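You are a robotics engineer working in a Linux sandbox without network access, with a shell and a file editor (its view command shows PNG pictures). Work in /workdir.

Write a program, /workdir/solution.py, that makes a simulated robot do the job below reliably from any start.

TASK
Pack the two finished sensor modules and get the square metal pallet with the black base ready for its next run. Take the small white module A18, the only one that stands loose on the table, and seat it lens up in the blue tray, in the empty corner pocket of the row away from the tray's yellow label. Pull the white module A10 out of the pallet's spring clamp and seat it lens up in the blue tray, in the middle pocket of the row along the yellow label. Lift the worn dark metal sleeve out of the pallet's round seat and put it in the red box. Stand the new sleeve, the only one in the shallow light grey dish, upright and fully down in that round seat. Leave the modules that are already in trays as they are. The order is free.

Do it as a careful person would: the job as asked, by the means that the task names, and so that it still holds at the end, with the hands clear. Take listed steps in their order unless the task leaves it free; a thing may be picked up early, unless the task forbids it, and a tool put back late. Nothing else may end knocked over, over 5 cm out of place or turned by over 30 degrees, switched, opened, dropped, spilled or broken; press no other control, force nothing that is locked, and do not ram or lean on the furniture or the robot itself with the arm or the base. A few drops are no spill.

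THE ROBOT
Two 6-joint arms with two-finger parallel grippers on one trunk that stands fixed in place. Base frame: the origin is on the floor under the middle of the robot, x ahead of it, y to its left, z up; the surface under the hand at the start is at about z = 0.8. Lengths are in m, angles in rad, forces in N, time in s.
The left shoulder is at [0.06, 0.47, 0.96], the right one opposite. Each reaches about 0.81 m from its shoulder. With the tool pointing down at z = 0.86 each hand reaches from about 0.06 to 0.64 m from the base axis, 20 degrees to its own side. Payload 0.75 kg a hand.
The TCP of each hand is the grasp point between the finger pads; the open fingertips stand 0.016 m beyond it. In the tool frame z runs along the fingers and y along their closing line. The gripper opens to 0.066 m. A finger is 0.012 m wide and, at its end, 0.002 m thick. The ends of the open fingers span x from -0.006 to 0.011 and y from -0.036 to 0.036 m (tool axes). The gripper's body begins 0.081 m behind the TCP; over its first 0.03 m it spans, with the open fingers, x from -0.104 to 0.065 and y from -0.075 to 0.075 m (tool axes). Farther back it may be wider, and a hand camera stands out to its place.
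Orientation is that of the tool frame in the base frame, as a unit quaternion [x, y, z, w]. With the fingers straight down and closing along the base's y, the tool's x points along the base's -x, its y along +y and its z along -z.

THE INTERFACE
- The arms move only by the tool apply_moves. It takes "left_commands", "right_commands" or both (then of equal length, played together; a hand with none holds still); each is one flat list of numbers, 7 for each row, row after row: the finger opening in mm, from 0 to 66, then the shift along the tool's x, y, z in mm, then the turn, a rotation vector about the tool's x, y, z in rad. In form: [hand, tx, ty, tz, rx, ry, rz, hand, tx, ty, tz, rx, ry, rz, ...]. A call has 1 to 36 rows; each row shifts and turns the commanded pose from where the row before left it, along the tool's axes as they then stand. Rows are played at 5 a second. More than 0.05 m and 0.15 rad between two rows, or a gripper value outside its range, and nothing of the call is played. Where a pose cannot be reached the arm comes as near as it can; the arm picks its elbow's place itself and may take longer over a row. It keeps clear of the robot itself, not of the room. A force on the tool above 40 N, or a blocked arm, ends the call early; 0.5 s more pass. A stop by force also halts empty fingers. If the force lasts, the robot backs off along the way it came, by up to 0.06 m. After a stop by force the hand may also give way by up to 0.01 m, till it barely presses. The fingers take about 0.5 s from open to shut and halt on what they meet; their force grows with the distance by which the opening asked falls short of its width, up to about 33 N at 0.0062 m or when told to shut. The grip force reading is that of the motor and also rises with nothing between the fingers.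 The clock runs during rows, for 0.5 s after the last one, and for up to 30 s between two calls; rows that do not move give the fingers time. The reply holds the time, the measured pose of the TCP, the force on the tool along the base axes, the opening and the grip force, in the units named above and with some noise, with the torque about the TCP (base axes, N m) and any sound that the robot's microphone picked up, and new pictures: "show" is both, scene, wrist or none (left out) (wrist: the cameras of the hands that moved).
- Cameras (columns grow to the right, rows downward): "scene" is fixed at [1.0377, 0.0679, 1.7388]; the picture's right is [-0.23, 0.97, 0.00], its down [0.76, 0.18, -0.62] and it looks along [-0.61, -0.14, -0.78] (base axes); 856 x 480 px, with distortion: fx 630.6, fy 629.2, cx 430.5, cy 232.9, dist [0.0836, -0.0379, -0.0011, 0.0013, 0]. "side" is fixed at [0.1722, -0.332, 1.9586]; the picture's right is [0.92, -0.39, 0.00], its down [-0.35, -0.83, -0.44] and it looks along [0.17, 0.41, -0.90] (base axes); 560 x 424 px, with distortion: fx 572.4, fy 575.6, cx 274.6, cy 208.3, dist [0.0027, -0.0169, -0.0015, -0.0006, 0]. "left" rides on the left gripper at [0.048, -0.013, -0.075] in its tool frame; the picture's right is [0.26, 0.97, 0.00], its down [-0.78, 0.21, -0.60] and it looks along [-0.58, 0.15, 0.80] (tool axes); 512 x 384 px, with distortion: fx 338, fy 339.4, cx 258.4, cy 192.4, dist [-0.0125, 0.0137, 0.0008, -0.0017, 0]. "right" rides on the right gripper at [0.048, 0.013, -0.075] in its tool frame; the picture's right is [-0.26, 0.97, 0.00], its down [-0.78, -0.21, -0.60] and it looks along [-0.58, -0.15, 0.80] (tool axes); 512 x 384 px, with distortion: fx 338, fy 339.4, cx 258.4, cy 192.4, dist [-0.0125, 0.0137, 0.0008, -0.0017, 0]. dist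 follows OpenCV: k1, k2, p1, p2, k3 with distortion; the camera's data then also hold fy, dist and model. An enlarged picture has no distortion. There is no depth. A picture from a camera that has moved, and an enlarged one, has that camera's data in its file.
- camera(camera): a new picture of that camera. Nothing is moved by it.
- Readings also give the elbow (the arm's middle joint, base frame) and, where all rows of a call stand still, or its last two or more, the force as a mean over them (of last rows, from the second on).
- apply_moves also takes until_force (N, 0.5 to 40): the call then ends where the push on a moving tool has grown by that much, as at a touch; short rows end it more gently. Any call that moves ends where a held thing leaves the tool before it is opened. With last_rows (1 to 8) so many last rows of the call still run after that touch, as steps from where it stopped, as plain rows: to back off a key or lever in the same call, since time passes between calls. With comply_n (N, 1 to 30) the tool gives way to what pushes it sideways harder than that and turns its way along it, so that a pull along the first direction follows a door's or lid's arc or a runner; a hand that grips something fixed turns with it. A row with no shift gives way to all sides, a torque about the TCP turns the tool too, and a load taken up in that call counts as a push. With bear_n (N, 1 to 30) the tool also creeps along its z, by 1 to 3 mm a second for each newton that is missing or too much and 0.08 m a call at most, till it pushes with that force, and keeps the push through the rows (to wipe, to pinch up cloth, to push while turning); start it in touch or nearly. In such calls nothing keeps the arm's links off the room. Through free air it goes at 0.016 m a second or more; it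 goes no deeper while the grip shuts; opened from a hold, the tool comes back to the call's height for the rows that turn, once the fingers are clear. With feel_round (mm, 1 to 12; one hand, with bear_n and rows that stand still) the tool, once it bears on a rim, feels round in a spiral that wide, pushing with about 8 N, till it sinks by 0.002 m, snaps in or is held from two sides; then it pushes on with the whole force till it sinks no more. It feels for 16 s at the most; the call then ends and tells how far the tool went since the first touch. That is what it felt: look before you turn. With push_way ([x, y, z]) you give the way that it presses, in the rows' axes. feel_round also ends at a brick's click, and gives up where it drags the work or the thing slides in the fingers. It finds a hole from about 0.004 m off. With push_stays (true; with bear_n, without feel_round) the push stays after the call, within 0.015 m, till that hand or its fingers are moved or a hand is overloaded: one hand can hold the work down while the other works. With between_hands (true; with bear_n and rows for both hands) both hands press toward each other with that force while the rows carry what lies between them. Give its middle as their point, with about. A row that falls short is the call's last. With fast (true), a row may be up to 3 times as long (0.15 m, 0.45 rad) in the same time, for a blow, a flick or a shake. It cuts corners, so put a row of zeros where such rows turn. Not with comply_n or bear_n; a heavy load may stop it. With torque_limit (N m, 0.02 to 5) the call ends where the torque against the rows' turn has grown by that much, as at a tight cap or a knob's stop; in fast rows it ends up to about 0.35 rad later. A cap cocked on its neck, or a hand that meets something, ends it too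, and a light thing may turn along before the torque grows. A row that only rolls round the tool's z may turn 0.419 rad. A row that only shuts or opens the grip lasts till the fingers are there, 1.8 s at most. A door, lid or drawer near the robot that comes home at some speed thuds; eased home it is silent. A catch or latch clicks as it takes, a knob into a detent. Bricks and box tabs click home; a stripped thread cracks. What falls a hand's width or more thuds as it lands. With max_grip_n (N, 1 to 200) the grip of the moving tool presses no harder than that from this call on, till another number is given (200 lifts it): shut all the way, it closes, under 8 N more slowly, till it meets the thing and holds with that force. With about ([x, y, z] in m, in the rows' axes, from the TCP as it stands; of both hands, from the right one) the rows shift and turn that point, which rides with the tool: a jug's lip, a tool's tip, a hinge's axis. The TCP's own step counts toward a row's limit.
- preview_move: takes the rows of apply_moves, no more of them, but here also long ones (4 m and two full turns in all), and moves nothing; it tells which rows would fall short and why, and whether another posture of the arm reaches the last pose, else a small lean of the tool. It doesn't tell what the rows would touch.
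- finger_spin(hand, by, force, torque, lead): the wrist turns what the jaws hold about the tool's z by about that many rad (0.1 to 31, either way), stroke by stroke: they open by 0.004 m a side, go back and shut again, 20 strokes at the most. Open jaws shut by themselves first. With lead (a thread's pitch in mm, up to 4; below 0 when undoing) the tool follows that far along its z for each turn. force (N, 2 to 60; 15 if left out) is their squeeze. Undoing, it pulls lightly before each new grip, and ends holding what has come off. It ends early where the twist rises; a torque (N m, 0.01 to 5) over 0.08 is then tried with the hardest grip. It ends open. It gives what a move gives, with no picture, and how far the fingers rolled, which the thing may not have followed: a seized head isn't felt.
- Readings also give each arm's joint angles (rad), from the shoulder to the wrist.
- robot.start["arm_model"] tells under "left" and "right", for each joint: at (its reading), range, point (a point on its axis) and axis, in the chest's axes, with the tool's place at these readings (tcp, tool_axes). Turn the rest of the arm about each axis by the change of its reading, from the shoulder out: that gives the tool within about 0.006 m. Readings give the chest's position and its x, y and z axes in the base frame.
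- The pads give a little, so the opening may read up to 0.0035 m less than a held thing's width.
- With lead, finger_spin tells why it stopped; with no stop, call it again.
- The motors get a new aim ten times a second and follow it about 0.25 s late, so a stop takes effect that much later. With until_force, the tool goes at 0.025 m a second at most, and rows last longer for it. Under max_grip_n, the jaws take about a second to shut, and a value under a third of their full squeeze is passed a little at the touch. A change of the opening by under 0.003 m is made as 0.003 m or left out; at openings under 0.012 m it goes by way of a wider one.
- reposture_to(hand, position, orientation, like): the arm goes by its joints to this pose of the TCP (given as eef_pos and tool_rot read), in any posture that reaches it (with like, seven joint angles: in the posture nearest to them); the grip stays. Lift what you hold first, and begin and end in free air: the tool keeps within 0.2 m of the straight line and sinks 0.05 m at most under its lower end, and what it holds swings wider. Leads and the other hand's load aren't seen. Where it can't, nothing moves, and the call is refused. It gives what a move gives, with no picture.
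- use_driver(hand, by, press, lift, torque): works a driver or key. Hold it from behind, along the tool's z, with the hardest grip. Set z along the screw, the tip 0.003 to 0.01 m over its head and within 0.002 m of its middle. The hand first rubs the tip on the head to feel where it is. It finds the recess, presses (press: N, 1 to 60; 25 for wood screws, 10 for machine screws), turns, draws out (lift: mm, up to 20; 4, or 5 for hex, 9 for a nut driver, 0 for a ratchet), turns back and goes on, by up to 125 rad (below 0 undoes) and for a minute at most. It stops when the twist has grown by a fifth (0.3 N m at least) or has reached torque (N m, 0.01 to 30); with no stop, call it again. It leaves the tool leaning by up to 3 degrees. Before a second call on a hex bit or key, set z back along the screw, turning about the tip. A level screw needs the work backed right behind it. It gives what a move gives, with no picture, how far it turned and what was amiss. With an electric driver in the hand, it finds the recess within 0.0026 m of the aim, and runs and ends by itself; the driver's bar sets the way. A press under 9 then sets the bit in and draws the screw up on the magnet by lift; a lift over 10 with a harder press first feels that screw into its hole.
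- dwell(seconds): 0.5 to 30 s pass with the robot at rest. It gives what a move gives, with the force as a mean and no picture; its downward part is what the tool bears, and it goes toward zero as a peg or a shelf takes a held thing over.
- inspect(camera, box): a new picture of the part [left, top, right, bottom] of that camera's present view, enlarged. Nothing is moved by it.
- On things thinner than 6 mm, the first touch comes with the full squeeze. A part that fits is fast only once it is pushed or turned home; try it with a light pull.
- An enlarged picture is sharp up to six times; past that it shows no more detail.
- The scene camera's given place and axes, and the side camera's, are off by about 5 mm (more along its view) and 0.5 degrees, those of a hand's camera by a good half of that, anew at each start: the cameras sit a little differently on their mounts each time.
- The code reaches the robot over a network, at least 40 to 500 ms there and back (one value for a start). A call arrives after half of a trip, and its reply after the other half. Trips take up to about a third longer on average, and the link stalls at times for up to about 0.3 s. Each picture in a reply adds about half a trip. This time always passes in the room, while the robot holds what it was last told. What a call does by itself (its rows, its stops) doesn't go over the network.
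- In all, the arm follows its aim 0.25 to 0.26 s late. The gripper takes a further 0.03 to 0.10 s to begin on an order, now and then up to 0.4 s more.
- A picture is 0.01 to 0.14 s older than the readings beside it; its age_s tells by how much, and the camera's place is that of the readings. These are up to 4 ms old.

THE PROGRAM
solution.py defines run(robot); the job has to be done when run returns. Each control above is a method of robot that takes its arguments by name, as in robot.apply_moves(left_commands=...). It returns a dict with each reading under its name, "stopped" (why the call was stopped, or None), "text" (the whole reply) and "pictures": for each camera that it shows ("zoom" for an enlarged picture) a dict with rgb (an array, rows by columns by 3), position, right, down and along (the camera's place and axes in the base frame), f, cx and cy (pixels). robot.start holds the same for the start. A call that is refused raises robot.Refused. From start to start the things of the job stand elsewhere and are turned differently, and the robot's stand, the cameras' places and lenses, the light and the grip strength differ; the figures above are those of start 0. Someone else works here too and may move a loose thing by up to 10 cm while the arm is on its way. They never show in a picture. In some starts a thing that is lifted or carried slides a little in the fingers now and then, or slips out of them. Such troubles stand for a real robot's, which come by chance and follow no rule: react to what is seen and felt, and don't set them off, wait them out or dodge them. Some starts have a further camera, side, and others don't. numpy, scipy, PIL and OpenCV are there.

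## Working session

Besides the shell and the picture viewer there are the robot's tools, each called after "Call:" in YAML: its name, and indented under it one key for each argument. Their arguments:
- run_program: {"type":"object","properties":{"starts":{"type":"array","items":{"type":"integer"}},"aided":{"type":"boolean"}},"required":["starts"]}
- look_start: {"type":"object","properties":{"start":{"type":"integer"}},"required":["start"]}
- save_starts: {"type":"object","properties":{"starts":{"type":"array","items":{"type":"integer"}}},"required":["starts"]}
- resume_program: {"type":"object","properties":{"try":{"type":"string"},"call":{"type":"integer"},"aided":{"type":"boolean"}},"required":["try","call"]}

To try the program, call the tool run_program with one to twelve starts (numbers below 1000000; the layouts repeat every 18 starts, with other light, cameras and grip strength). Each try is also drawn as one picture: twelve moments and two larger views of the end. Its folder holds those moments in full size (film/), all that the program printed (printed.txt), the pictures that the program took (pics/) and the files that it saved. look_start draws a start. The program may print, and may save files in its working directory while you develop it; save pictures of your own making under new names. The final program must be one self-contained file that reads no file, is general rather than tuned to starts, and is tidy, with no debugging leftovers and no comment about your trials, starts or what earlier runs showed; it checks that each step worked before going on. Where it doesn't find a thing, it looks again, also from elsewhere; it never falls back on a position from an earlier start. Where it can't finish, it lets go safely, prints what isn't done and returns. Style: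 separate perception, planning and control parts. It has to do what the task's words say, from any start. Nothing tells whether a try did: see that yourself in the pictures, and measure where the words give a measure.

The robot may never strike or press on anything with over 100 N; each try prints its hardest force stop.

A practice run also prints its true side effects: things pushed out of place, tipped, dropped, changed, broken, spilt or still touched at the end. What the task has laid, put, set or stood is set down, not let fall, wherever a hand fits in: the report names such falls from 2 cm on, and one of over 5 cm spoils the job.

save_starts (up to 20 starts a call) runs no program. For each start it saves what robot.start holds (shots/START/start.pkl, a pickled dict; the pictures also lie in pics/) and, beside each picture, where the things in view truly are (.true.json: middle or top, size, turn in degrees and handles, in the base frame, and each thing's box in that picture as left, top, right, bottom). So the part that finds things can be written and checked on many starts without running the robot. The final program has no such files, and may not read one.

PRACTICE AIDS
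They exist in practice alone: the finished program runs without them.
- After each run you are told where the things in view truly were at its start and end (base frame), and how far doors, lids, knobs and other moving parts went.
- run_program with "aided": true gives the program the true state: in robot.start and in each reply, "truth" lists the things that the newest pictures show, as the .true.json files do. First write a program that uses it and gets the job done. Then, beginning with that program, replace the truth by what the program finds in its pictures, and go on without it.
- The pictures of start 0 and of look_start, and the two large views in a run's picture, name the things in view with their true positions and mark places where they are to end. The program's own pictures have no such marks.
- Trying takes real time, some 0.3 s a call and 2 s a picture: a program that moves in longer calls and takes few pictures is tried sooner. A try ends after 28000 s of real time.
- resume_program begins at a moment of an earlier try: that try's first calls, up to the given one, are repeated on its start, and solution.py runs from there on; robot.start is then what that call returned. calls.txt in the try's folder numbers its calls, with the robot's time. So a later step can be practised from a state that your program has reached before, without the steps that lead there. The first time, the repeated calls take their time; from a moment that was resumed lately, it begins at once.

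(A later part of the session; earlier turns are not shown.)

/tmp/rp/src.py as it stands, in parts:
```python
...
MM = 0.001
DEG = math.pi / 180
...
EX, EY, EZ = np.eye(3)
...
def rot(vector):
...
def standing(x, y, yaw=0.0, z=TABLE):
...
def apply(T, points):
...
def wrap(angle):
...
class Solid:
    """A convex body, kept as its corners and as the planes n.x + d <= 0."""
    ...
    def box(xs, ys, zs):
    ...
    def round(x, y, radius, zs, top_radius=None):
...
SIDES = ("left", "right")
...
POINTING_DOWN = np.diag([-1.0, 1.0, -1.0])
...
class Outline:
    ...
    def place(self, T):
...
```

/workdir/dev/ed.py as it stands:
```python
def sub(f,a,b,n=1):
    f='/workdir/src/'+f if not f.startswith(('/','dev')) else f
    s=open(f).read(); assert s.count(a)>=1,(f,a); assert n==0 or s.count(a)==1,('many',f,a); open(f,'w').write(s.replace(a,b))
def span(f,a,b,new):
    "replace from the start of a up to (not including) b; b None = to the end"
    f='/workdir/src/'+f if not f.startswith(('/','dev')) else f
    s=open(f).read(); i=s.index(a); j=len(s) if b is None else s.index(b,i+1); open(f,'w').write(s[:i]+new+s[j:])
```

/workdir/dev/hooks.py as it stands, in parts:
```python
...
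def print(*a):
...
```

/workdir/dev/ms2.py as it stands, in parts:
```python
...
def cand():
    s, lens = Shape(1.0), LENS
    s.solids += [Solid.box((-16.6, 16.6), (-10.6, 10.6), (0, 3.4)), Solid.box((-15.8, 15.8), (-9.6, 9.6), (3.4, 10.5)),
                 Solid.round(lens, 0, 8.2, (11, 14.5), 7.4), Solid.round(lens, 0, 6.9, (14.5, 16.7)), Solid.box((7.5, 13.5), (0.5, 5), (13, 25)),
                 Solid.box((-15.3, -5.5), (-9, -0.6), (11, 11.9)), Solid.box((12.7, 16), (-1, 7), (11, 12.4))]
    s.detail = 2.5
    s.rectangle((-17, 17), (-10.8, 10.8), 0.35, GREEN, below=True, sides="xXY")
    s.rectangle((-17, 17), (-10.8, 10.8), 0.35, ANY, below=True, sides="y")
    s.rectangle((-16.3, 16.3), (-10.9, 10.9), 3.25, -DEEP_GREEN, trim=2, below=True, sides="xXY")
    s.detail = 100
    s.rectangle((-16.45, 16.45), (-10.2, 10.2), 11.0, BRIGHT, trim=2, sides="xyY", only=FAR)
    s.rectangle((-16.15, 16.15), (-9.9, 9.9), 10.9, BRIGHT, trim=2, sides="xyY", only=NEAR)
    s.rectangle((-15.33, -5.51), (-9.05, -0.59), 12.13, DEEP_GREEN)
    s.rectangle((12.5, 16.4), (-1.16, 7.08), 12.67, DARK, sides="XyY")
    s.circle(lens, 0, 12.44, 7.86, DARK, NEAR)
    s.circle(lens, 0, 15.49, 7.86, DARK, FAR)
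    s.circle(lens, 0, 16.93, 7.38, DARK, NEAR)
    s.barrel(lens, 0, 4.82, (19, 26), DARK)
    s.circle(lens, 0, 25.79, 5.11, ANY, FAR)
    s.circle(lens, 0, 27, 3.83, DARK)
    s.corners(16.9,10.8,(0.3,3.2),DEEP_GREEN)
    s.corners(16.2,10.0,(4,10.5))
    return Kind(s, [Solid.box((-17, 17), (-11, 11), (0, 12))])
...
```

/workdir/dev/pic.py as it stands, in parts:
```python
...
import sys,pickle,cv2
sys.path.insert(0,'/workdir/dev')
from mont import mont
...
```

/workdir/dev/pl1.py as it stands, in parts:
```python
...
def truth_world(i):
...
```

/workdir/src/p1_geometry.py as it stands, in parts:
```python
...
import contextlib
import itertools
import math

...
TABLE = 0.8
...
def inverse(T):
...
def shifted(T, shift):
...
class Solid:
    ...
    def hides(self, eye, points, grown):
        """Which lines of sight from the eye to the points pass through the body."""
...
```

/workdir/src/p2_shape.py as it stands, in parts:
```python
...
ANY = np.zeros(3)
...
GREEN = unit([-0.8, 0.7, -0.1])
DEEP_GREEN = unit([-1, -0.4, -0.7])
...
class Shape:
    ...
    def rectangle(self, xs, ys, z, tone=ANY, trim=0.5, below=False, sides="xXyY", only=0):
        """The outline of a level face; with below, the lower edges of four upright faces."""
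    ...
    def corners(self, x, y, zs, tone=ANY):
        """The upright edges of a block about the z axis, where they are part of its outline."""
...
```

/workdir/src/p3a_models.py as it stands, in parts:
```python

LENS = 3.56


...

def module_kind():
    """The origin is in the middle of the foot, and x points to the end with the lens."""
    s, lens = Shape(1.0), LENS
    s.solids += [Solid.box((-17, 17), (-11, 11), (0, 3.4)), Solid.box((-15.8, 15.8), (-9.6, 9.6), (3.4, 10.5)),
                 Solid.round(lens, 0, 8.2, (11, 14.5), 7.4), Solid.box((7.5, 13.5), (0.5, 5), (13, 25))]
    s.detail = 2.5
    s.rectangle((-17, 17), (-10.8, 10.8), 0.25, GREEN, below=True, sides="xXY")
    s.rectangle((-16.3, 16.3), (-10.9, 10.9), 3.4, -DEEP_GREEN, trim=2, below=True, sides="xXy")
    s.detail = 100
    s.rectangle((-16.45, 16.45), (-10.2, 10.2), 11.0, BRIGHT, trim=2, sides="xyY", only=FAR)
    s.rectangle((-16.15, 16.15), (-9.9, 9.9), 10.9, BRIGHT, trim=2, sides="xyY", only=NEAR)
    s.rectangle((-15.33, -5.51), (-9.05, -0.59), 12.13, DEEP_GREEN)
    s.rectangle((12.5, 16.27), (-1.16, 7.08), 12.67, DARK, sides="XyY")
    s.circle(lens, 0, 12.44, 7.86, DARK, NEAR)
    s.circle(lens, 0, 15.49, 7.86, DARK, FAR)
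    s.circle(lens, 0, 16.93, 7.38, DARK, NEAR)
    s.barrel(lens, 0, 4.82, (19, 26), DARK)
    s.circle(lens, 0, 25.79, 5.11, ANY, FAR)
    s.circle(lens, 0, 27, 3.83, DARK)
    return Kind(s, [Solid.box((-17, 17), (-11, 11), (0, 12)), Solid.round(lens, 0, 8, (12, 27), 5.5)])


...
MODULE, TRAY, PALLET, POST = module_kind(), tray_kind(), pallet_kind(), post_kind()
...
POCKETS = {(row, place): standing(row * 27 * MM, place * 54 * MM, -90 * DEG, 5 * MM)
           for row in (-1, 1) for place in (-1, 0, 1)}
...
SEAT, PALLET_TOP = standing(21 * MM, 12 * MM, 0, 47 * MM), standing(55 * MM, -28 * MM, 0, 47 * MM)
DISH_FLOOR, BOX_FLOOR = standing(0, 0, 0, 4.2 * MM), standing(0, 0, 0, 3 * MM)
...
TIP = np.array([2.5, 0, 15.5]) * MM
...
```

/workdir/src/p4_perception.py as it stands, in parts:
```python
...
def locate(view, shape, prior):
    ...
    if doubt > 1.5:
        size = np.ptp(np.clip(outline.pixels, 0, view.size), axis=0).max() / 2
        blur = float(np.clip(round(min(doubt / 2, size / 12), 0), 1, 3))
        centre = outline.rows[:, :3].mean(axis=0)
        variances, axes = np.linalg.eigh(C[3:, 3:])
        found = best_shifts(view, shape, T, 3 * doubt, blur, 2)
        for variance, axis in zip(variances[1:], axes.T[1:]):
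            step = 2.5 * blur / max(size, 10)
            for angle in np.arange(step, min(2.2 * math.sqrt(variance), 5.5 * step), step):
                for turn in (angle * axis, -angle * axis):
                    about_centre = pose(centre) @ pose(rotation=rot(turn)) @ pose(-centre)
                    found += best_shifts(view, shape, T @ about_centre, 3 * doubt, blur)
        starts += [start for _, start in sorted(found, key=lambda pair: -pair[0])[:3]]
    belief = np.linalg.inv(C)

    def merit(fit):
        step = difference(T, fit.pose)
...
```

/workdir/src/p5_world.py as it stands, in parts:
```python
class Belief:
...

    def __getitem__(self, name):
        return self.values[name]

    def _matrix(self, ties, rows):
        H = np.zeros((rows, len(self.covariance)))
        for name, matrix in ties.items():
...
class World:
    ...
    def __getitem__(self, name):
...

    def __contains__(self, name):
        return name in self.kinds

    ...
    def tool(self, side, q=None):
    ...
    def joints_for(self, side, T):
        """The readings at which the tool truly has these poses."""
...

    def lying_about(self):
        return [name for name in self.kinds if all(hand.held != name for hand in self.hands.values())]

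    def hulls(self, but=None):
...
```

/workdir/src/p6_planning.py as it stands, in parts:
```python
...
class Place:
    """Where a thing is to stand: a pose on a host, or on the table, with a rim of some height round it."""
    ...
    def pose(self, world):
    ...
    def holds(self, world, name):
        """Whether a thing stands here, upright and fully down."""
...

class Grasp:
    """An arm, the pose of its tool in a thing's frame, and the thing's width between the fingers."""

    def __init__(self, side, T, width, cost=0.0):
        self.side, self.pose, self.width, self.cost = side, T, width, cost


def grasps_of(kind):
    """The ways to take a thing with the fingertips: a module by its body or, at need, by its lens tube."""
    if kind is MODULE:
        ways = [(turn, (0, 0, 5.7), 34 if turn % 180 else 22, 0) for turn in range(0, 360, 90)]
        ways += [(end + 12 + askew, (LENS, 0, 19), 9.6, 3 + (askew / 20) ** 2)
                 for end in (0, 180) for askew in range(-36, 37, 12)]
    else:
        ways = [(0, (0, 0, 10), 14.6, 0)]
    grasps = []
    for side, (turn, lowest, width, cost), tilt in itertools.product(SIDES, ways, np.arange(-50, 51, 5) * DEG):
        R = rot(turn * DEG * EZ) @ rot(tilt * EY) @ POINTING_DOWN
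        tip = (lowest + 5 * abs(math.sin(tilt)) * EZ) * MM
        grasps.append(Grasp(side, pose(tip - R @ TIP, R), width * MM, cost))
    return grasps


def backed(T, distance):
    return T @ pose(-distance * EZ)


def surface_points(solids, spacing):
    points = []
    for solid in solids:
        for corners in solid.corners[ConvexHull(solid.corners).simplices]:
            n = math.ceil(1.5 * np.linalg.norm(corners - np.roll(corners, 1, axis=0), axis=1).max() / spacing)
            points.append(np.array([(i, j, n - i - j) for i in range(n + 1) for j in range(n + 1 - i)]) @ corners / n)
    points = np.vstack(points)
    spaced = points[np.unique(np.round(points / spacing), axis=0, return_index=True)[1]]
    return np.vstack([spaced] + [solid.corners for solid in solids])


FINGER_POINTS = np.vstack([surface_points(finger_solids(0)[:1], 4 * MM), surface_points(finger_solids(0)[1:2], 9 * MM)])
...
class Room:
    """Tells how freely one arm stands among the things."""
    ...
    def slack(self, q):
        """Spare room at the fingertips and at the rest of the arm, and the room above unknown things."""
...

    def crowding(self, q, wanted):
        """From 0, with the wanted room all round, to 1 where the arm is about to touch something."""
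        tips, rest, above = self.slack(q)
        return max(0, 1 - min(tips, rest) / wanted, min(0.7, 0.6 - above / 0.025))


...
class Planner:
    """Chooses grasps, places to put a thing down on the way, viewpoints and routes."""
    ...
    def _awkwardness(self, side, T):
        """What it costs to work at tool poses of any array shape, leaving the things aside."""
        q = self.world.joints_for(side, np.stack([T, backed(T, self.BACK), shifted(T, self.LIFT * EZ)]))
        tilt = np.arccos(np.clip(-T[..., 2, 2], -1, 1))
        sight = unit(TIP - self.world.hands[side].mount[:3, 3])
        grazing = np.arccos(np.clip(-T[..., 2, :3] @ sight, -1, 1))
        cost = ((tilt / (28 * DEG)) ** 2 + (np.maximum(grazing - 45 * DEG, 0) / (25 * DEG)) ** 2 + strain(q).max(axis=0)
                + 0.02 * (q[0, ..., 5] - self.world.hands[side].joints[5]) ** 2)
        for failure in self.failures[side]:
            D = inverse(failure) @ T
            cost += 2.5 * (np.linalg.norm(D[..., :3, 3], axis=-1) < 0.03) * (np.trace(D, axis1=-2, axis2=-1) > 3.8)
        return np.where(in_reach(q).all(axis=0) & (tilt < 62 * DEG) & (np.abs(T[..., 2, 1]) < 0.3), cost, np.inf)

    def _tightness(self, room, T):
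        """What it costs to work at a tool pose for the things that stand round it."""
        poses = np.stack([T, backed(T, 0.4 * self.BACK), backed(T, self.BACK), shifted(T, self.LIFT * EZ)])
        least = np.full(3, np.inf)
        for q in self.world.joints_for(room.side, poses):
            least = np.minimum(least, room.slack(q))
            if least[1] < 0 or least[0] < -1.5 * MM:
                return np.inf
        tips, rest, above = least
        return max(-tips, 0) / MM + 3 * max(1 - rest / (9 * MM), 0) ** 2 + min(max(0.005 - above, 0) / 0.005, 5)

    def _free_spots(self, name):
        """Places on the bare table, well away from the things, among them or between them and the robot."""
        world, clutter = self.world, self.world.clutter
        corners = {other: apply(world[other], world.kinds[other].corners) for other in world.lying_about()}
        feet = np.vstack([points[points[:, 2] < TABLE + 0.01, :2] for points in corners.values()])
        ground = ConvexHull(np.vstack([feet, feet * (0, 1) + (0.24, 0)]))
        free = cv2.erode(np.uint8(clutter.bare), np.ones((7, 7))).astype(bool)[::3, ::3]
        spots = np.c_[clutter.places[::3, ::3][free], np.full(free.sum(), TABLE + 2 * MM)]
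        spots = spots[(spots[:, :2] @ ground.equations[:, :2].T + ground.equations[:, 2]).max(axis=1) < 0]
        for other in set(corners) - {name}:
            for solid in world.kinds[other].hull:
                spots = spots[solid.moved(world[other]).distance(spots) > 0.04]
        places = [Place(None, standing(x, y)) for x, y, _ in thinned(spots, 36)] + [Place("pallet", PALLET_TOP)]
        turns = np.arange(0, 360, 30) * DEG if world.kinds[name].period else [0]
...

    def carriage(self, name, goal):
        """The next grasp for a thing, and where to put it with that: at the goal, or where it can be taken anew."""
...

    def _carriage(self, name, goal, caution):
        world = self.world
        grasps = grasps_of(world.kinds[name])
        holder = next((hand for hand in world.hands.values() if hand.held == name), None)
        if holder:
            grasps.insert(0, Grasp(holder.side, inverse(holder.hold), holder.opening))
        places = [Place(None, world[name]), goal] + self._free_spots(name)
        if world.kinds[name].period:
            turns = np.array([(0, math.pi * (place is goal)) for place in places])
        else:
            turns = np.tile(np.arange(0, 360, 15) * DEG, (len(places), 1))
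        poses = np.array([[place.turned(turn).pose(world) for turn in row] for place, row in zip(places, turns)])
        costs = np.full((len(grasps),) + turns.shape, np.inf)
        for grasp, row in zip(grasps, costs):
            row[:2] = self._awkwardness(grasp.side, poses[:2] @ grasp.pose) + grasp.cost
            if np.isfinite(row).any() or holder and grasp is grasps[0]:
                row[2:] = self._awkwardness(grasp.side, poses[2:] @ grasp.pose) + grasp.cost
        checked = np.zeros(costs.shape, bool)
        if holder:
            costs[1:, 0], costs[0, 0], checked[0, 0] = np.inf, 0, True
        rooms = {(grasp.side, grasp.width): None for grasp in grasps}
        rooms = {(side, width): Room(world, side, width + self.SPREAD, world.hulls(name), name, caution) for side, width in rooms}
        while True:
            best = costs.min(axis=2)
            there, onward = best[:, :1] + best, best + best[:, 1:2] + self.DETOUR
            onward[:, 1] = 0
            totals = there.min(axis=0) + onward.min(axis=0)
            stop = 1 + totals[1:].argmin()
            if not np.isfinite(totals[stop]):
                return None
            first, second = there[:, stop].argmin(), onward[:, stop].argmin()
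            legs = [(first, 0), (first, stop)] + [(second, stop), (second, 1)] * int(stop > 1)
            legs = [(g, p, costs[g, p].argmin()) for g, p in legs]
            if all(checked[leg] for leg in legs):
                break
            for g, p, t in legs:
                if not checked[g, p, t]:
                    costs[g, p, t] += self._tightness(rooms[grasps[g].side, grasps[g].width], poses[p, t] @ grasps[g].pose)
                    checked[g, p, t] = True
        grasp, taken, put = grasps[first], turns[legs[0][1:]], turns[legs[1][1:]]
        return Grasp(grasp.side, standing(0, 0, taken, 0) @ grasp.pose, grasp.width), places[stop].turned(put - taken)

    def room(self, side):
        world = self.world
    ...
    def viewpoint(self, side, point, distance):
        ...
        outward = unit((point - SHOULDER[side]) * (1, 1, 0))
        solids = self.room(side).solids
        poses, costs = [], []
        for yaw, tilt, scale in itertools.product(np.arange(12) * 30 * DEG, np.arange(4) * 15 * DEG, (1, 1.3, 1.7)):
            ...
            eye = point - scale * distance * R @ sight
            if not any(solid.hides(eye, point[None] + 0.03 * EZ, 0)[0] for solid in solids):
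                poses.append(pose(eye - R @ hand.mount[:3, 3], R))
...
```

```bash
cd /workdir; python3 - <<'E'
import sys; sys.path.insert(0,'/workdir/dev')
from ed import *
span('p3a_models.py','    s.solids += [Solid.box((-17, 17), (-11, 11), (0, 3.4))','    s.rectangle((-16.45, 16.45)','''    s.solids += [Solid.box((-17, 17), (-11, 11), (0, 3.2)), Solid.box((-15.8, 15.8), (-9.6, 9.6), (3.2, 10.5)),
                 Solid.round(lens, 0, 8.2, (11, 14.5), 7.4), Solid.round(lens, 0, 7.2, (14.5, 16.5)),
                 Solid.box((7.5, 13.5), (0.5, 5), (13, 25)), Solid.box((12.7, 16), (-1, 7), (11, 12.4)),
                 Solid.box((-15.3, -5.5), (-9, -0.6), (11, 11.9))]
    s.detail = 2.5
    s.rectangle((-17, 17), (-10.8, 10.8), 0.35, GREEN, below=True, sides="xXY")
    s.rectangle((-17, 17), (-10.8, 10.8), 0.25, ANY, below=True, sides="y")
    s.rectangle((-16.3, 16.3), (-10.9, 10.9), 3.3, -DEEP_GREEN, trim=2, below=True, sides="xX")
    s.detail = 100
    s.corners(16.2, 10, (4, 10.5))
''')
sub('p3a_models.py','s.rectangle((12.5, 16.27), (-1.16, 7.08)','s.rectangle((12.5, 16.4), (-1.16, 7.08)')
sub('p4_perception.py','min(2.2 * math.sqrt(variance), 5.5 * step)','min(2.2 * math.sqrt(variance), 8.5 * step)')

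span('p6_planning.py','class Grasp:','def backed(','''class Grasp:
    """An arm, the pose of its tool in a thing's frame, and the thing's width between the fingers.

    Its `roughness` is a cost, for fingers that do not lie flat on the sides of a module's body.
    """

    def __init__(self, kind, side, T, width):
        self.kind, self.side, self.pose, self.width, self.roughness = kind, side, T, width, 0.0
        if kind is MODULE:
            turn = math.atan2(-T[0, 1], T[1, 1])
            if apply(T, TIP)[2] > 14 * MM:
                self.roughness = 3 + 3 * min(1, (wrap(2 * (turn - FLEX)) / (90 * DEG)) ** 2)
            else:
                self.roughness = (wrap(4 * turn) / (52 * DEG)) ** 2

    def turned(self, angle):
        return Grasp(self.kind, self.side, standing(0, 0, angle, 0) @ self.pose, self.width)


def grasps_of(kind):
    """The ways to take a thing with the fingertips: a module by its body or, at need, by its lens tube."""
    ways = [(0, (0, 0, 10), 14.6)]
    if kind is MODULE:
        ways = [(turn * DEG + askew, (0, 0, 5.7), (34 if turn % 180 else 22) / math.cos(askew) + 10 * abs(askew))
                for turn in range(0, 360, 90) for askew in np.arange(-24, 25, 12) * DEG]
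        for turn in np.arange(0, 360, 12) * DEG:
            flex = max(0, 9.5 * abs(math.sin(turn)) + 2 * abs(math.cos(turn)) - 4.8)
            middle = rot((FLEX + turn) * EZ) @ EY * math.copysign(flex / 2, -math.sin(turn))
            ways.append((FLEX + turn, middle + (LENS, 0, 19), 9.6 + flex))
    grasps = []
    for side, (turn, lowest, width), tilt in itertools.product(SIDES, ways, np.arange(-60, 61, 5) * DEG):
        R = rot(turn * EZ) @ rot(tilt * EY) @ POINTING_DOWN
        tip = (lowest + 5 * abs(math.sin(tilt)) * EZ) * MM
        grasps.append(Grasp(kind, side, pose(tip - R @ TIP, R), width * MM))
    return grasps


''')
sub('p3a_models.py','LENS = 3.56\n','') if 'LENS = 3.56\n' in open('src/p3a_models.py').read() else sub('p2_shape.py','LENS = 3.56\n','')
print(open('src/p3a_models.py').read()[:200]); print(repr(open('src/p2_shape.py').read()[-100:]))
E
```

```text
class Kind:
    """A sort of thing: its look, its bulk and the turn after which it looks about the same.

    `proof` is the evidence that a close look must give before it counts as found.
    """
'Z\n                rows.append(self._rows(points, EZ, outward, tone))\n        return np.vstack(rows)\n'
```

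```bash
cd /workdir; python3 - <<'E'
import sys; sys.path.insert(0,'/workdir/dev')
from ed import *
s=open('src/p3a_models.py').read(); open('src/p3a_models.py','w').write('\n\n'+s.lstrip('\n'))
sub('p3a_models.py','def module_kind():','''# Where the lens stands on a module (mm), and the direction from it to the flex cable.
LENS, FLEX = 3.56, 12 * DEG


def module_kind():''')
sub('p1_geometry.py','import itertools\n','import functools\nimport itertools\n')
sub('p6_planning.py','def grasps_of(kind):','@functools.cache\ndef grasps_of(kind):')
sub('p6_planning.py','(tilt < 62 * DEG)','(tilt < 63 * DEG)')
span('p6_planning.py','    def _tightness(self, room, T):','    def _free_spots(','''    def _tightness(self, room, place, grasp):
        """What it costs to work with a grasp at a place, for the things that stand round it or hide it."""
        T = place @ grasp.pose
        poses = np.stack([T, backed(T, 0.4 * self.BACK), backed(T, self.BACK), shifted(T, self.LIFT * EZ)])
        least = np.full(3, np.inf)
        for q in self.world.joints_for(room.side, poses):
            least = np.minimum(least, room.slack(q))
            if least[1] < 0 or least[0] < -1.5 * MM:
                return np.inf
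        tips, rest, above = least
        eye = apply(T, self.world.hands[room.side].mount[:3, 3])
        return (max(-tips, 0) / MM + 3 * max(1 - rest / (9 * MM), 0) ** 2 + min(max(0.005 - above, 0) / 0.005, 5)
                + 8 * room.hides(eye, apply(place, 0.01 * EZ)))

    def _rough_grasps(self, name, room_for):
        """The easiest of the rough grasps that can take a thing from where it is."""
        T, found = self.world[name], []
        for side in SIDES:
            grasps = [grasp for grasp in grasps_of(self.world.kinds[name]) if grasp.side == side and grasp.roughness > 0.1]
            poses = np.reshape([grasp.pose for grasp in grasps], (-1, 4, 4))
            costs = self._awkwardness(side, T @ poses) + [grasp.roughness for grasp in grasps]
            easiest = (grasps[index] for index in np.argsort(costs)[:np.isfinite(costs).sum()])
            found += itertools.islice((grasp for grasp in easiest
                                       if self._tightness(room_for(side, grasp.width), T, grasp) < 8), 25)
        return found

''')
span('p6_planning.py','        feet = np.vstack(','        free = cv2.erode','''        feet = np.vstack([points[points[:, 2] < TABLE + 0.01, :2] for points in corners.values()])
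        ground = ConvexHull(np.vstack([feet, feet * (0, 1) + (feet[:, 0].min() + 0.02, 0)]))
''')
sub('p6_planning.py','"""Places on the bare table, well away from the things, among them or between them and the robot."""','''"""Places on the bare table, well away from the things but no nearer to its edges than they are."""''')
span('p6_planning.py','    def _carriage(self, name, goal, caution):','    def room(self, side):','''    def _carriage(self, name, goal, caution):
        """Costs are kept by grasp, place (0: where it is, 1: the goal) and turn; tightness is added as needed."""
        world, kind = self.world, self.world.kinds[name]

        @functools.cache
        def room_for(side, width):
            return Room(world, side, width + self.SPREAD, world.hulls(name), name, caution)

        grasps = [grasp for grasp in grasps_of(kind) if grasp.roughness <= 0.1]
        holder = world.holder(name)
        if holder:
            grasps.insert(0, Grasp(kind, holder.side, inverse(holder.hold), holder.opening))
        elif kind is MODULE:
            grasps += self._rough_grasps(name, room_for)
        places = [Place(None, world[name]), goal] + self._free_spots(name)
        if kind.period:
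            turns = np.array([(0, math.pi * (place is goal)) for place in places])
        else:
            turns = np.tile(np.arange(0, 360, 15) * DEG, (len(places), 1))
        poses = np.array([[place.turned(turn).pose(world) for turn in row] for place, row in zip(places, turns)])
        costs = np.full((len(grasps),) + turns.shape, np.inf)
        for grasp, row in zip(grasps, costs):
            row[:2] = self._awkwardness(grasp.side, poses[:2] @ grasp.pose) + grasp.roughness
            if np.isfinite(row).any() or holder and grasp is grasps[0]:
                row[2:] = self._awkwardness(grasp.side, poses[2:] @ grasp.pose)
        costs[:, 1] *= 2.5 if goal.leeway < 3 * MM else 1
        checked = np.zeros(costs.shape, bool)
        if holder:
            costs[1:, 0], costs[0, 0], checked[0, 0] = np.inf, 0, True
        while True:
            best = costs.min(axis=2)
            there, onward = best[:, :1] + best, best + best[:, 1:2] + self.DETOUR
            onward[:, 1] = 0
            totals = there.min(axis=0) + onward.min(axis=0)
            stop = 1 + totals[1:].argmin()
            if not np.isfinite(totals[stop]):
                return None
            first, second = there[:, stop].argmin(), onward[:, stop].argmin()
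            legs = [(first, 0), (first, stop)] + [(second, stop), (second, 1)] * int(stop > 1)
            legs = [(g, p, costs[g, p].argmin()) for g, p in legs]
            if all(checked[leg] for leg in legs):
                break
            for g, p, t in legs:
                if not checked[g, p, t]:
                    costs[g, p, t] += self._tightness(room_for(grasps[g].side, grasps[g].width), poses[p, t], grasps[g])
                    checked[g, p, t] = True
        taken, put = turns[legs[0][1:]], turns[legs[1][1:]]
        return grasps[first].turned(taken), places[stop].turned(put - taken)

''')
sub('p6_planning.py','''    def crowding(self, q, wanted):''','''    def hides(self, eye, point):
        return any(solid.hides(eye, point[None], 0)[0] for solid in self.solids)

    def crowding(self, q, wanted):''')
sub('p6_planning.py','''        solids = self.room(side).solids
''','''        room = self.room(side)
''')
sub('p6_planning.py','if not any(solid.hides(eye, point[None] + 0.03 * EZ, 0)[0] for solid in solids):','if not room.hides(eye, point + 0.03 * EZ):')
span('p5_world.py','    def __getitem__(self, name):\n        for side, hand','    def __contains__','''    def __getitem__(self, name):
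        hand = self.holder(name)
        return self.tool(hand.side) @ hand.hold if hand else self.belief[name]

''')
sub('p5_world.py','''    def lying_about(self):
        return [name for name in self.kinds if all(hand.held != name for hand in self.hands.values())]
''','''    def holder(self, name):
        return next((hand for hand in self.hands.values() if hand.held == name), None)

    def lying_about(self):
        return [name for name in self.kinds if not self.holder(name)]
''')
E
cd dev; cat > pl5.py <<'E'
from pl1 import *
GO={'worn':Place("box", BOX_FLOOR, leeway=12 * MM),'A10':Place("tray", POCKETS[-1, 0], 4 * MM, 1.5 * MM),'A18':Place("tray", POCKETS[1,-1], 4 * MM, 1.5 * MM),'new':Place("pallet", SEAT, 4.2 * MM, 1.3 * MM)}
def plan(w,P,name):
    goal=GO[name]; o=name+':'; tot=0
    for k in range(3):
        try: g,pl=P.carriage(name,goal)
        except Trouble as e: return o+' FAIL',99
        r=Room(w,g.side,g.width+.013,w.hulls(name),name)
        c=[min(20,float(P._awkwardness(g.side,X@g.pose))+P._tightness(r,X,g)) for X in (w[name],pl.pose(w))]
        o+=' %s%.0f%s%+.0f(%.0f,%.0f)'%(g.side[0],g.width*1000,'~'*(g.roughness>.1),math.degrees(math.asin(g.pose[2,0])),*c); tot+=sum(c)+g.roughness+6*(k>0)
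        w.belief.values[name]=pl.pose(w)
        if goal.holds(w,name): break
    return o,tot
if __name__=='__main__':
  for i in range(int(sys.argv[1]),18,2):
    w,v=truth_world(i); P=Planner(w); t0=time.time(); a=plan(w,P,'worn')[0]; keep=dict(w.belief.values); res=[]
    for order in (('A10','A18'),('A18','A10')):
        w.belief.values.update(keep); r=[plan(w,P,n) for n in order]; res.append((' '.join(x[0] for x in r),sum(x[1] for x in r)))
    print('%2d'%i,a,plan(w,P,'new')[0],'|',res[0][0],'=%.0f'%res[0][1],'|',res[1][0] if abs(res[0][1]-res[1][1])>.5 else '','=%.0f'%res[1][1],'%.0fs'%(time.time()-t0),flush=True)
E
(python3 pl5.py 0 & python3 pl5.py 1; wait) | sort -n
```

```text
 0 worn: l15+0(0,0) new: l15-20(1,1) | A10: l34-5(0,0) l22-25(1,1) A18: r28~+30(3,2) =17 |  =17 7s
 1 worn: l15+0(0,0) new: l15+0(0,0) | A10: l34+20(1,1) A18: l25~-35(5,2) =10 |  =10 4s
 2 worn: l15+0(0,0) new: l15+0(0,0) | A10: l34+25(1,1) A18: r22+25(2,1) =6 |  =6 5s
 3 worn: l15+0(0,0) new: l15+0(0,0) | A10: l34+15(0,1) A18: r22+20(1,1) =3 |  =3 3s
 4 worn: l15+0(0,0) new: l15+0(0,0) | A10: l34+20(1,2) A18: r25~+25(2,1) =7 |  =7 4s
 5 worn: l15+0(0,0) new: l15-10(0,0) | A10: l34-10(0,0) r22+0(0,0) A18: l25~-25(2,1) r34+15(0,1) =17 |  =17 8s
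 6 worn: l15+0(0,0) new: l15+0(0,0) | A10: l34+0(0,0) A18: r34+25(1,1) =2 |  =2 5s
 7 worn: l15-5(0,0) new: l15+30(7,1) | A10: l34-5(0,0) r34-10(0,0) A18: l14~-35(6,2) r34+15(0,1) =27 |  =27 9s
 8 worn: l15+0(0,0) new: l15+0(0,0) | A10: l34+20(1,1) A18: l34-40(4,3) r34+0(0,0) =14 |  =14 8s
 9 worn: l15+0(0,0) new: l15-5(0,0) | A10: l34+25(1,2) A18: l22-15(1,0) r34-30(2,2) =14 |  =14 8s
10 worn: l15+0(0,0) new: l15-15(0,0) | A10: l34+0(0,0) r34+0(0,0) A18: l22-25(1,1) r34+25(1,1) =16 |  =16 9s
11 worn: l15-25(2,1) new: r15+35(5,2) | A10: r34+0(0,0) A18: r34-30(2,2) =4 |  =4 3s
12 worn: l15+0(0,0) new: l15+0(0,0) | A10: l34-15(0,1) A18: r22+10(1,0) =2 |  =2 4s
13 worn: l15+0(0,0) new: l15-5(0,0) | A10: r34+20(3,1) A18: r22+0(0,0) =3 |  =3 4s
14 worn: l15-5(0,0) new: l15-25(2,1) | A10: r25~+30(5,1) A18: l10~-30(4,1) r34+35(2,2) =26 | A18: l10~-30(4,1) r34-30(3,2) A10: r25~+30(5,1) =26 5s
15 worn: r15-25(1,2) new: r15-40(4,3) | A10: r34+0(0,0) A18: r34-30(4,2) =6 |  =6 2s
16 worn: l15+0(0,0) new: l15-20(1,1) | A10: l34+25(1,1) A18: r34-35(4,3) =9 |  =9 3s
17 worn: l15-15(0,0) new: l15-35(3,2) | A10: r34-25(2,1) A18: r37~+30(1,2) =7 |  =7 4s
```

```bash
cd /workdir; ls; wc src/*.py; cat src/p8_job.py
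```

```text
build.sh
dev
pics
runs
shots
solution.py
src
start0
tab.py
v
  133   512  3985 src/p1_geometry.py
  104   643  4775 src/p2_shape.py
  217  1511 10610 src/p3a_models.py
   66   426  2985 src/p3b_kinematics.py
  390  2488 20382 src/p4_perception.py
  284  1501 13231 src/p5_world.py
  378  2430 19573 src/p6_planning.py
  225  1326 11606 src/p7_control.py
  246  1077 11088 src/p8_job.py
 2043 11914 98235 total


# ======================================================================== the job

class Job:
    def __init__(self, robot):
        self.world = World(robot.start)
        self.planner, self.scout = Planner(self.world), Scout(robot, self.world)
        self.arms = {side: Arm(robot, self.world, side) for side in SIDES}
        self.filled = {}

    def rest_joints(self, side):
        inward = -25 * DEG if side == "left" else 25 * DEG
        return joints_for(side, standing(*SHOULDER[side][:2], inward, 0) @ standing(0.22, 0, inward, 1.1)
                          @ pose(rotation=POINTING_DOWN))

    def draw_back(self, side):
        start, rest = self.world.hands[side].joints, self.rest_joints(side)
        self.arms[side].travel([start, np.r_[start[0], rest[1:5], start[5]], rest], show=False)

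    def go(self, side, joints, show=True):
        return self.arms[side].travel(self.planner.route(side, joints), show)

    def park(self, side):
        if np.abs(self.world.hands[side].joints - self.rest_joints(side)).max() > 0.1:
            self.go(side, self.rest_joints(side), show=False)

    def vantages(self, points):
        """Views of the bench: from the cameras as they stand with the free hands parked, then from over the points."""
        world = self.world
        free = [side for side, hand in world.hands.items() if not hand.held]
        for side in free:
            self.park(side)
        for camera in (*world.given, *SIDES):
            yield self.scout.look(camera)
        for point in points:
            for side in sorted(SIDES, key=lambda side: (side not in free, np.linalg.norm(point - SHOULDER[side]))):
                try:
                    self.park(SIDES[side == "left"])
                    view = self.go(side, self.planner.viewpoint(side, point, 0.25))
                except Trouble:
                    continue
                yield view
                break

    def find(self, view, name):
        world, scout = self.world, self.scout
        if name in scout.LARGE:
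            return scout.find_large(view, name)
        if name == "new":
            return "dish" in world and scout.find_small(view, "new", NEW_SLEEVE, world["dish"][:3, 3], 0.045, "dish", DISH_FLOOR[2, 3])
        if name in ("A18", "A10"):
            area = [(at - 0.13, at + 0.13) for at in world[name][:2, 3]] if name in world.lost else scout.AREA
            return scout.find_loose_module(view, name, area)

    def seek(self, name):
        world = self.world
        for view in self.vantages([world[name][:3, 3] * (1, 1, 0) + TABLE * EZ]):
            for other in self.scout.LARGE:
                if other in world and view.camera in world.given:
                    world.observe(view, other, least=0.3)
            if self.find(view, name):
                return
        raise Trouble(f"{name} cannot be found")

    def survey(self):
        world, scout = self.world, self.scout
        for side in SIDES:
            self.draw_back(side)
        views = []
        for view in self.vantages([]):
            if view.camera in SIDES:
                world.calibrate(view)
            scout.study(view)
            for name in scout.LARGE:
                if name not in world:
                    scout.find_large(view, name)
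            if "tray" in world and len(self.filled) < len(POCKETS):
                self.filled = {**scout.find_in_pockets(view), **self.filled}
            for name in ("new", "A18"):
                if name not in world:
                    self.find(view, name)
            views.append(view)
        for name, kind, stance in (("A10", MODULE, CLAMP), ("worn", WORN_SLEEVE, SEAT)):
            world.enter(name, kind, world["pallet"] @ stance, resting(stance, 1.5 * MM, 2 * DEG), "pallet")
        for view in views:
            world.aim(view)
            world.clutter.add(view, world.hulls())

    def check(self, view, name, share=0.0):
        """Learns from the hand's view, which has to show a thing if that share of it should be in sight."""
        world = self.world
        if world.hosts[name]:
            self.check(view, world.hosts[name], share=0.3)
        world.unsettle(name, 0.25 * MM, 0.25 * MM / world.kinds[name].radius)
        if world.in_sight(view, name) < share:
            world.observe(view, name, least=World.CLEAR)
        elif not (world.observe(view, name) or world.observe_widely(view, name)):
            raise Lost(name)

    def take_bearings(self, side, name, grasp):
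        """Shows the hand's camera the large things near a thing, till the arm's error is known well there."""
        world = self.world
        nearest = sorted((other for other in ("pallet", "tray", "box", "dish") if other in world),
                         key=lambda other: np.linalg.norm(world[other][:3, 3] - world[name][:3, 3]))
        for other in nearest[:2]:
            if world.doubt(side, world.joints_for(side, world[name] @ grasp.pose), name) > 7 * MM:
                with contextlib.suppress(Trouble):
                    self.scout.study(self.go(side, self.planner.viewpoint(side, world[other][:3, 3], 0.25)))

    def check_held(self, view):
        hand = self.world.hands[view.camera]
        if hand.opening < 4 * MM:
            raise Lost(hand.held)
        self.world.observe_held(view)

    def steer(self, side, wanted, point, check, slop):
        """Moves the tool to a pose that the pictures keep correcting, till a point of it is near enough.

        Where a small correction does not overcome the joints' friction, the tool comes down anew.
        """
        world, run_up = self.world, []
        for attempt in range(7):
            check(self.arms[side].glide(*run_up, wanted()))
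            miss = apply(world.tool(side), point) - apply(wanted(), point)
            if np.linalg.norm(miss / slop) < 1 + 0.25 * max(attempt - 1, 0):
                return miss
            run_up = [shifted(wanted(), 0.01 * EZ)] if miss[2] < -2 * MM or attempt % 3 == 2 else []
        raise Trouble(f"the {side} hand does not settle")

    def pick(self, name, grasp):
        world, side = self.world, grasp.side
        arm, hand = self.arms[side], world.hands[side]
        self.park(SIDES[side == "left"])
        arm.grip(grasp.width + Planner.SPREAD)
        if not world.hosts[name]:
            self.take_bearings(side, name, grasp)

        def wanted(back):
            return lambda: backed(world[name] @ grasp.pose, back)

        def check(view):
            self.check(view, name)

        view = self.go(side, self.planner.standoff(side, wanted(0.085)() @ pose(6 * MM * EX)))
        self.scout.study(view, but=world.hosts[name])
        self.check(view, name, share=0.5)
        self.steer(side, wanted(Planner.BACK), TIP, check, 3 * MM)
        self.steer(side, wanted(0.018), TIP, check, 2 * MM)
        self.steer(side, wanted(0), TIP, check, 1.4 * MM)
        view = arm.grip(0, show=True)
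        if abs(hand.opening - grasp.width + 1.5 * MM) > 4 * MM:
            raise Trouble(f"the fingers did not close on {name}")
        world.unsettle(name, 1.2 * MM, 12 * DEG)
        if not world.observe(view, name):
            raise Trouble(f"{name} does not sit between the fingers as planned")
        world.take_hold(view, name)
        self.check_held(arm.glide(shifted(world.tool(side), Planner.LIFT * EZ), pace=6 * MM, free=False))

    def put(self, side, place):
        world, arm, hand = self.world, self.arms[side], self.world.hands[side]
        name = hand.held

        def wanted(shift):
            return lambda: shifted(place.pose(world), shift) @ inverse(hand.hold)

        def offset():
            return world[name][:3, 3] - place.pose(world)[:3, 3]

        def check(view):
            self.check_held(view)
            if place.host:
                self.check(view, place.host, share=0.3)
            else:
                self.scout.study(view)

        view = self.go(side, self.planner.standoff(side, wanted((Planner.LIFT + 0.005) * EZ)()))
        self.check_held(view)
        self.scout.study(view, but=place.host)
        check(view)
        self.steer(side, wanted((place.rim + 0.012) * EZ), hand.hold[:3, 3], check, 2.5 * MM)
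        aim = Aim(place.leeway, world[name][:3, 3] - view.pose[:3, 3])
        for _ in range(4):
            lateral = aim.best()
            self.steer(side, wanted(lateral + (place.rim + 0.0025) * EZ), hand.hold[:3, 3], check,
                       np.array([0.45 * place.leeway] * 2 + [2 * MM]))
            for depth in (0.5 * MM, 2.5 * MM):
                if offset()[2] > MM:
                    check(arm.glide(wanted(lateral - depth * EZ)(), pace=3 * MM, free=False))
            if offset()[2] < 1.6 * MM:
                break
            aim.failed(offset())
        else:
            raise Trouble(f"{name} does not go down into its place")
        world.let_go(arm.grip(hand.opening + 9 * MM, show=True), place.host, place.pose(world)[2, 3])
        self.check(arm.glide(backed(world.tool(side), Planner.BACK)), name)

    def recover(self):
        for side, hand in self.world.hands.items():
            arm = self.arms[side]
            if not hand.held and arm.opening == 0:
                arm.grip(hand.opening + 9 * MM)
            if self.world.tool(side)[2, 3] < TABLE + 0.1:
                arm.glide(shifted(self.world.tool(side), 0.04 * EZ) if hand.held else backed(self.world.tool(side), 0.05), show=False)

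    def achieve(self, name, goal):
        world = self.world
        for _ in range(8):
            try:
                for lost in list(world.lost):
                    self.seek(lost)
                grasp, place = self.planner.carriage(name, goal)
                if world.hands[grasp.side].held != name:
                    self.pick(name, grasp)
                    grasp, place = self.planner.carriage(name, goal)
                self.put(grasp.side, place)
                if goal.holds(world, name):
                    return True
            except Trouble as trouble:
                print(trouble)
                if "cannot be found" in str(trouble):
                    world.lost.clear()
                    return False
                if isinstance(trouble, Lost):
                    world.lose(trouble.name)
                else:
                    for side in SIDES:
                        self.planner.failed(side, world.tool(side))
                self.recover()
        return False

    def run(self):
        self.survey()
        corner = next(pocket for pocket in ((1, -1), (1, 1)) if not self.filled.get(pocket, True))
        for name, goal in (("worn", Place("box", BOX_FLOOR, leeway=12 * MM)),
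                           ("A10", Place("tray", POCKETS[-1, 0], 4 * MM, 1.5 * MM)),
                           ("A18", Place("tray", POCKETS[corner], 4 * MM, 1.5 * MM)),
                           ("new", Place("pallet", SEAT, 4.2 * MM, 1.3 * MM))):
            if not self.achieve(name, goal):
                print("Not done:", name)
        for side in SIDES:
            self.park(side)


def run(robot):
    Job(robot).run()
```

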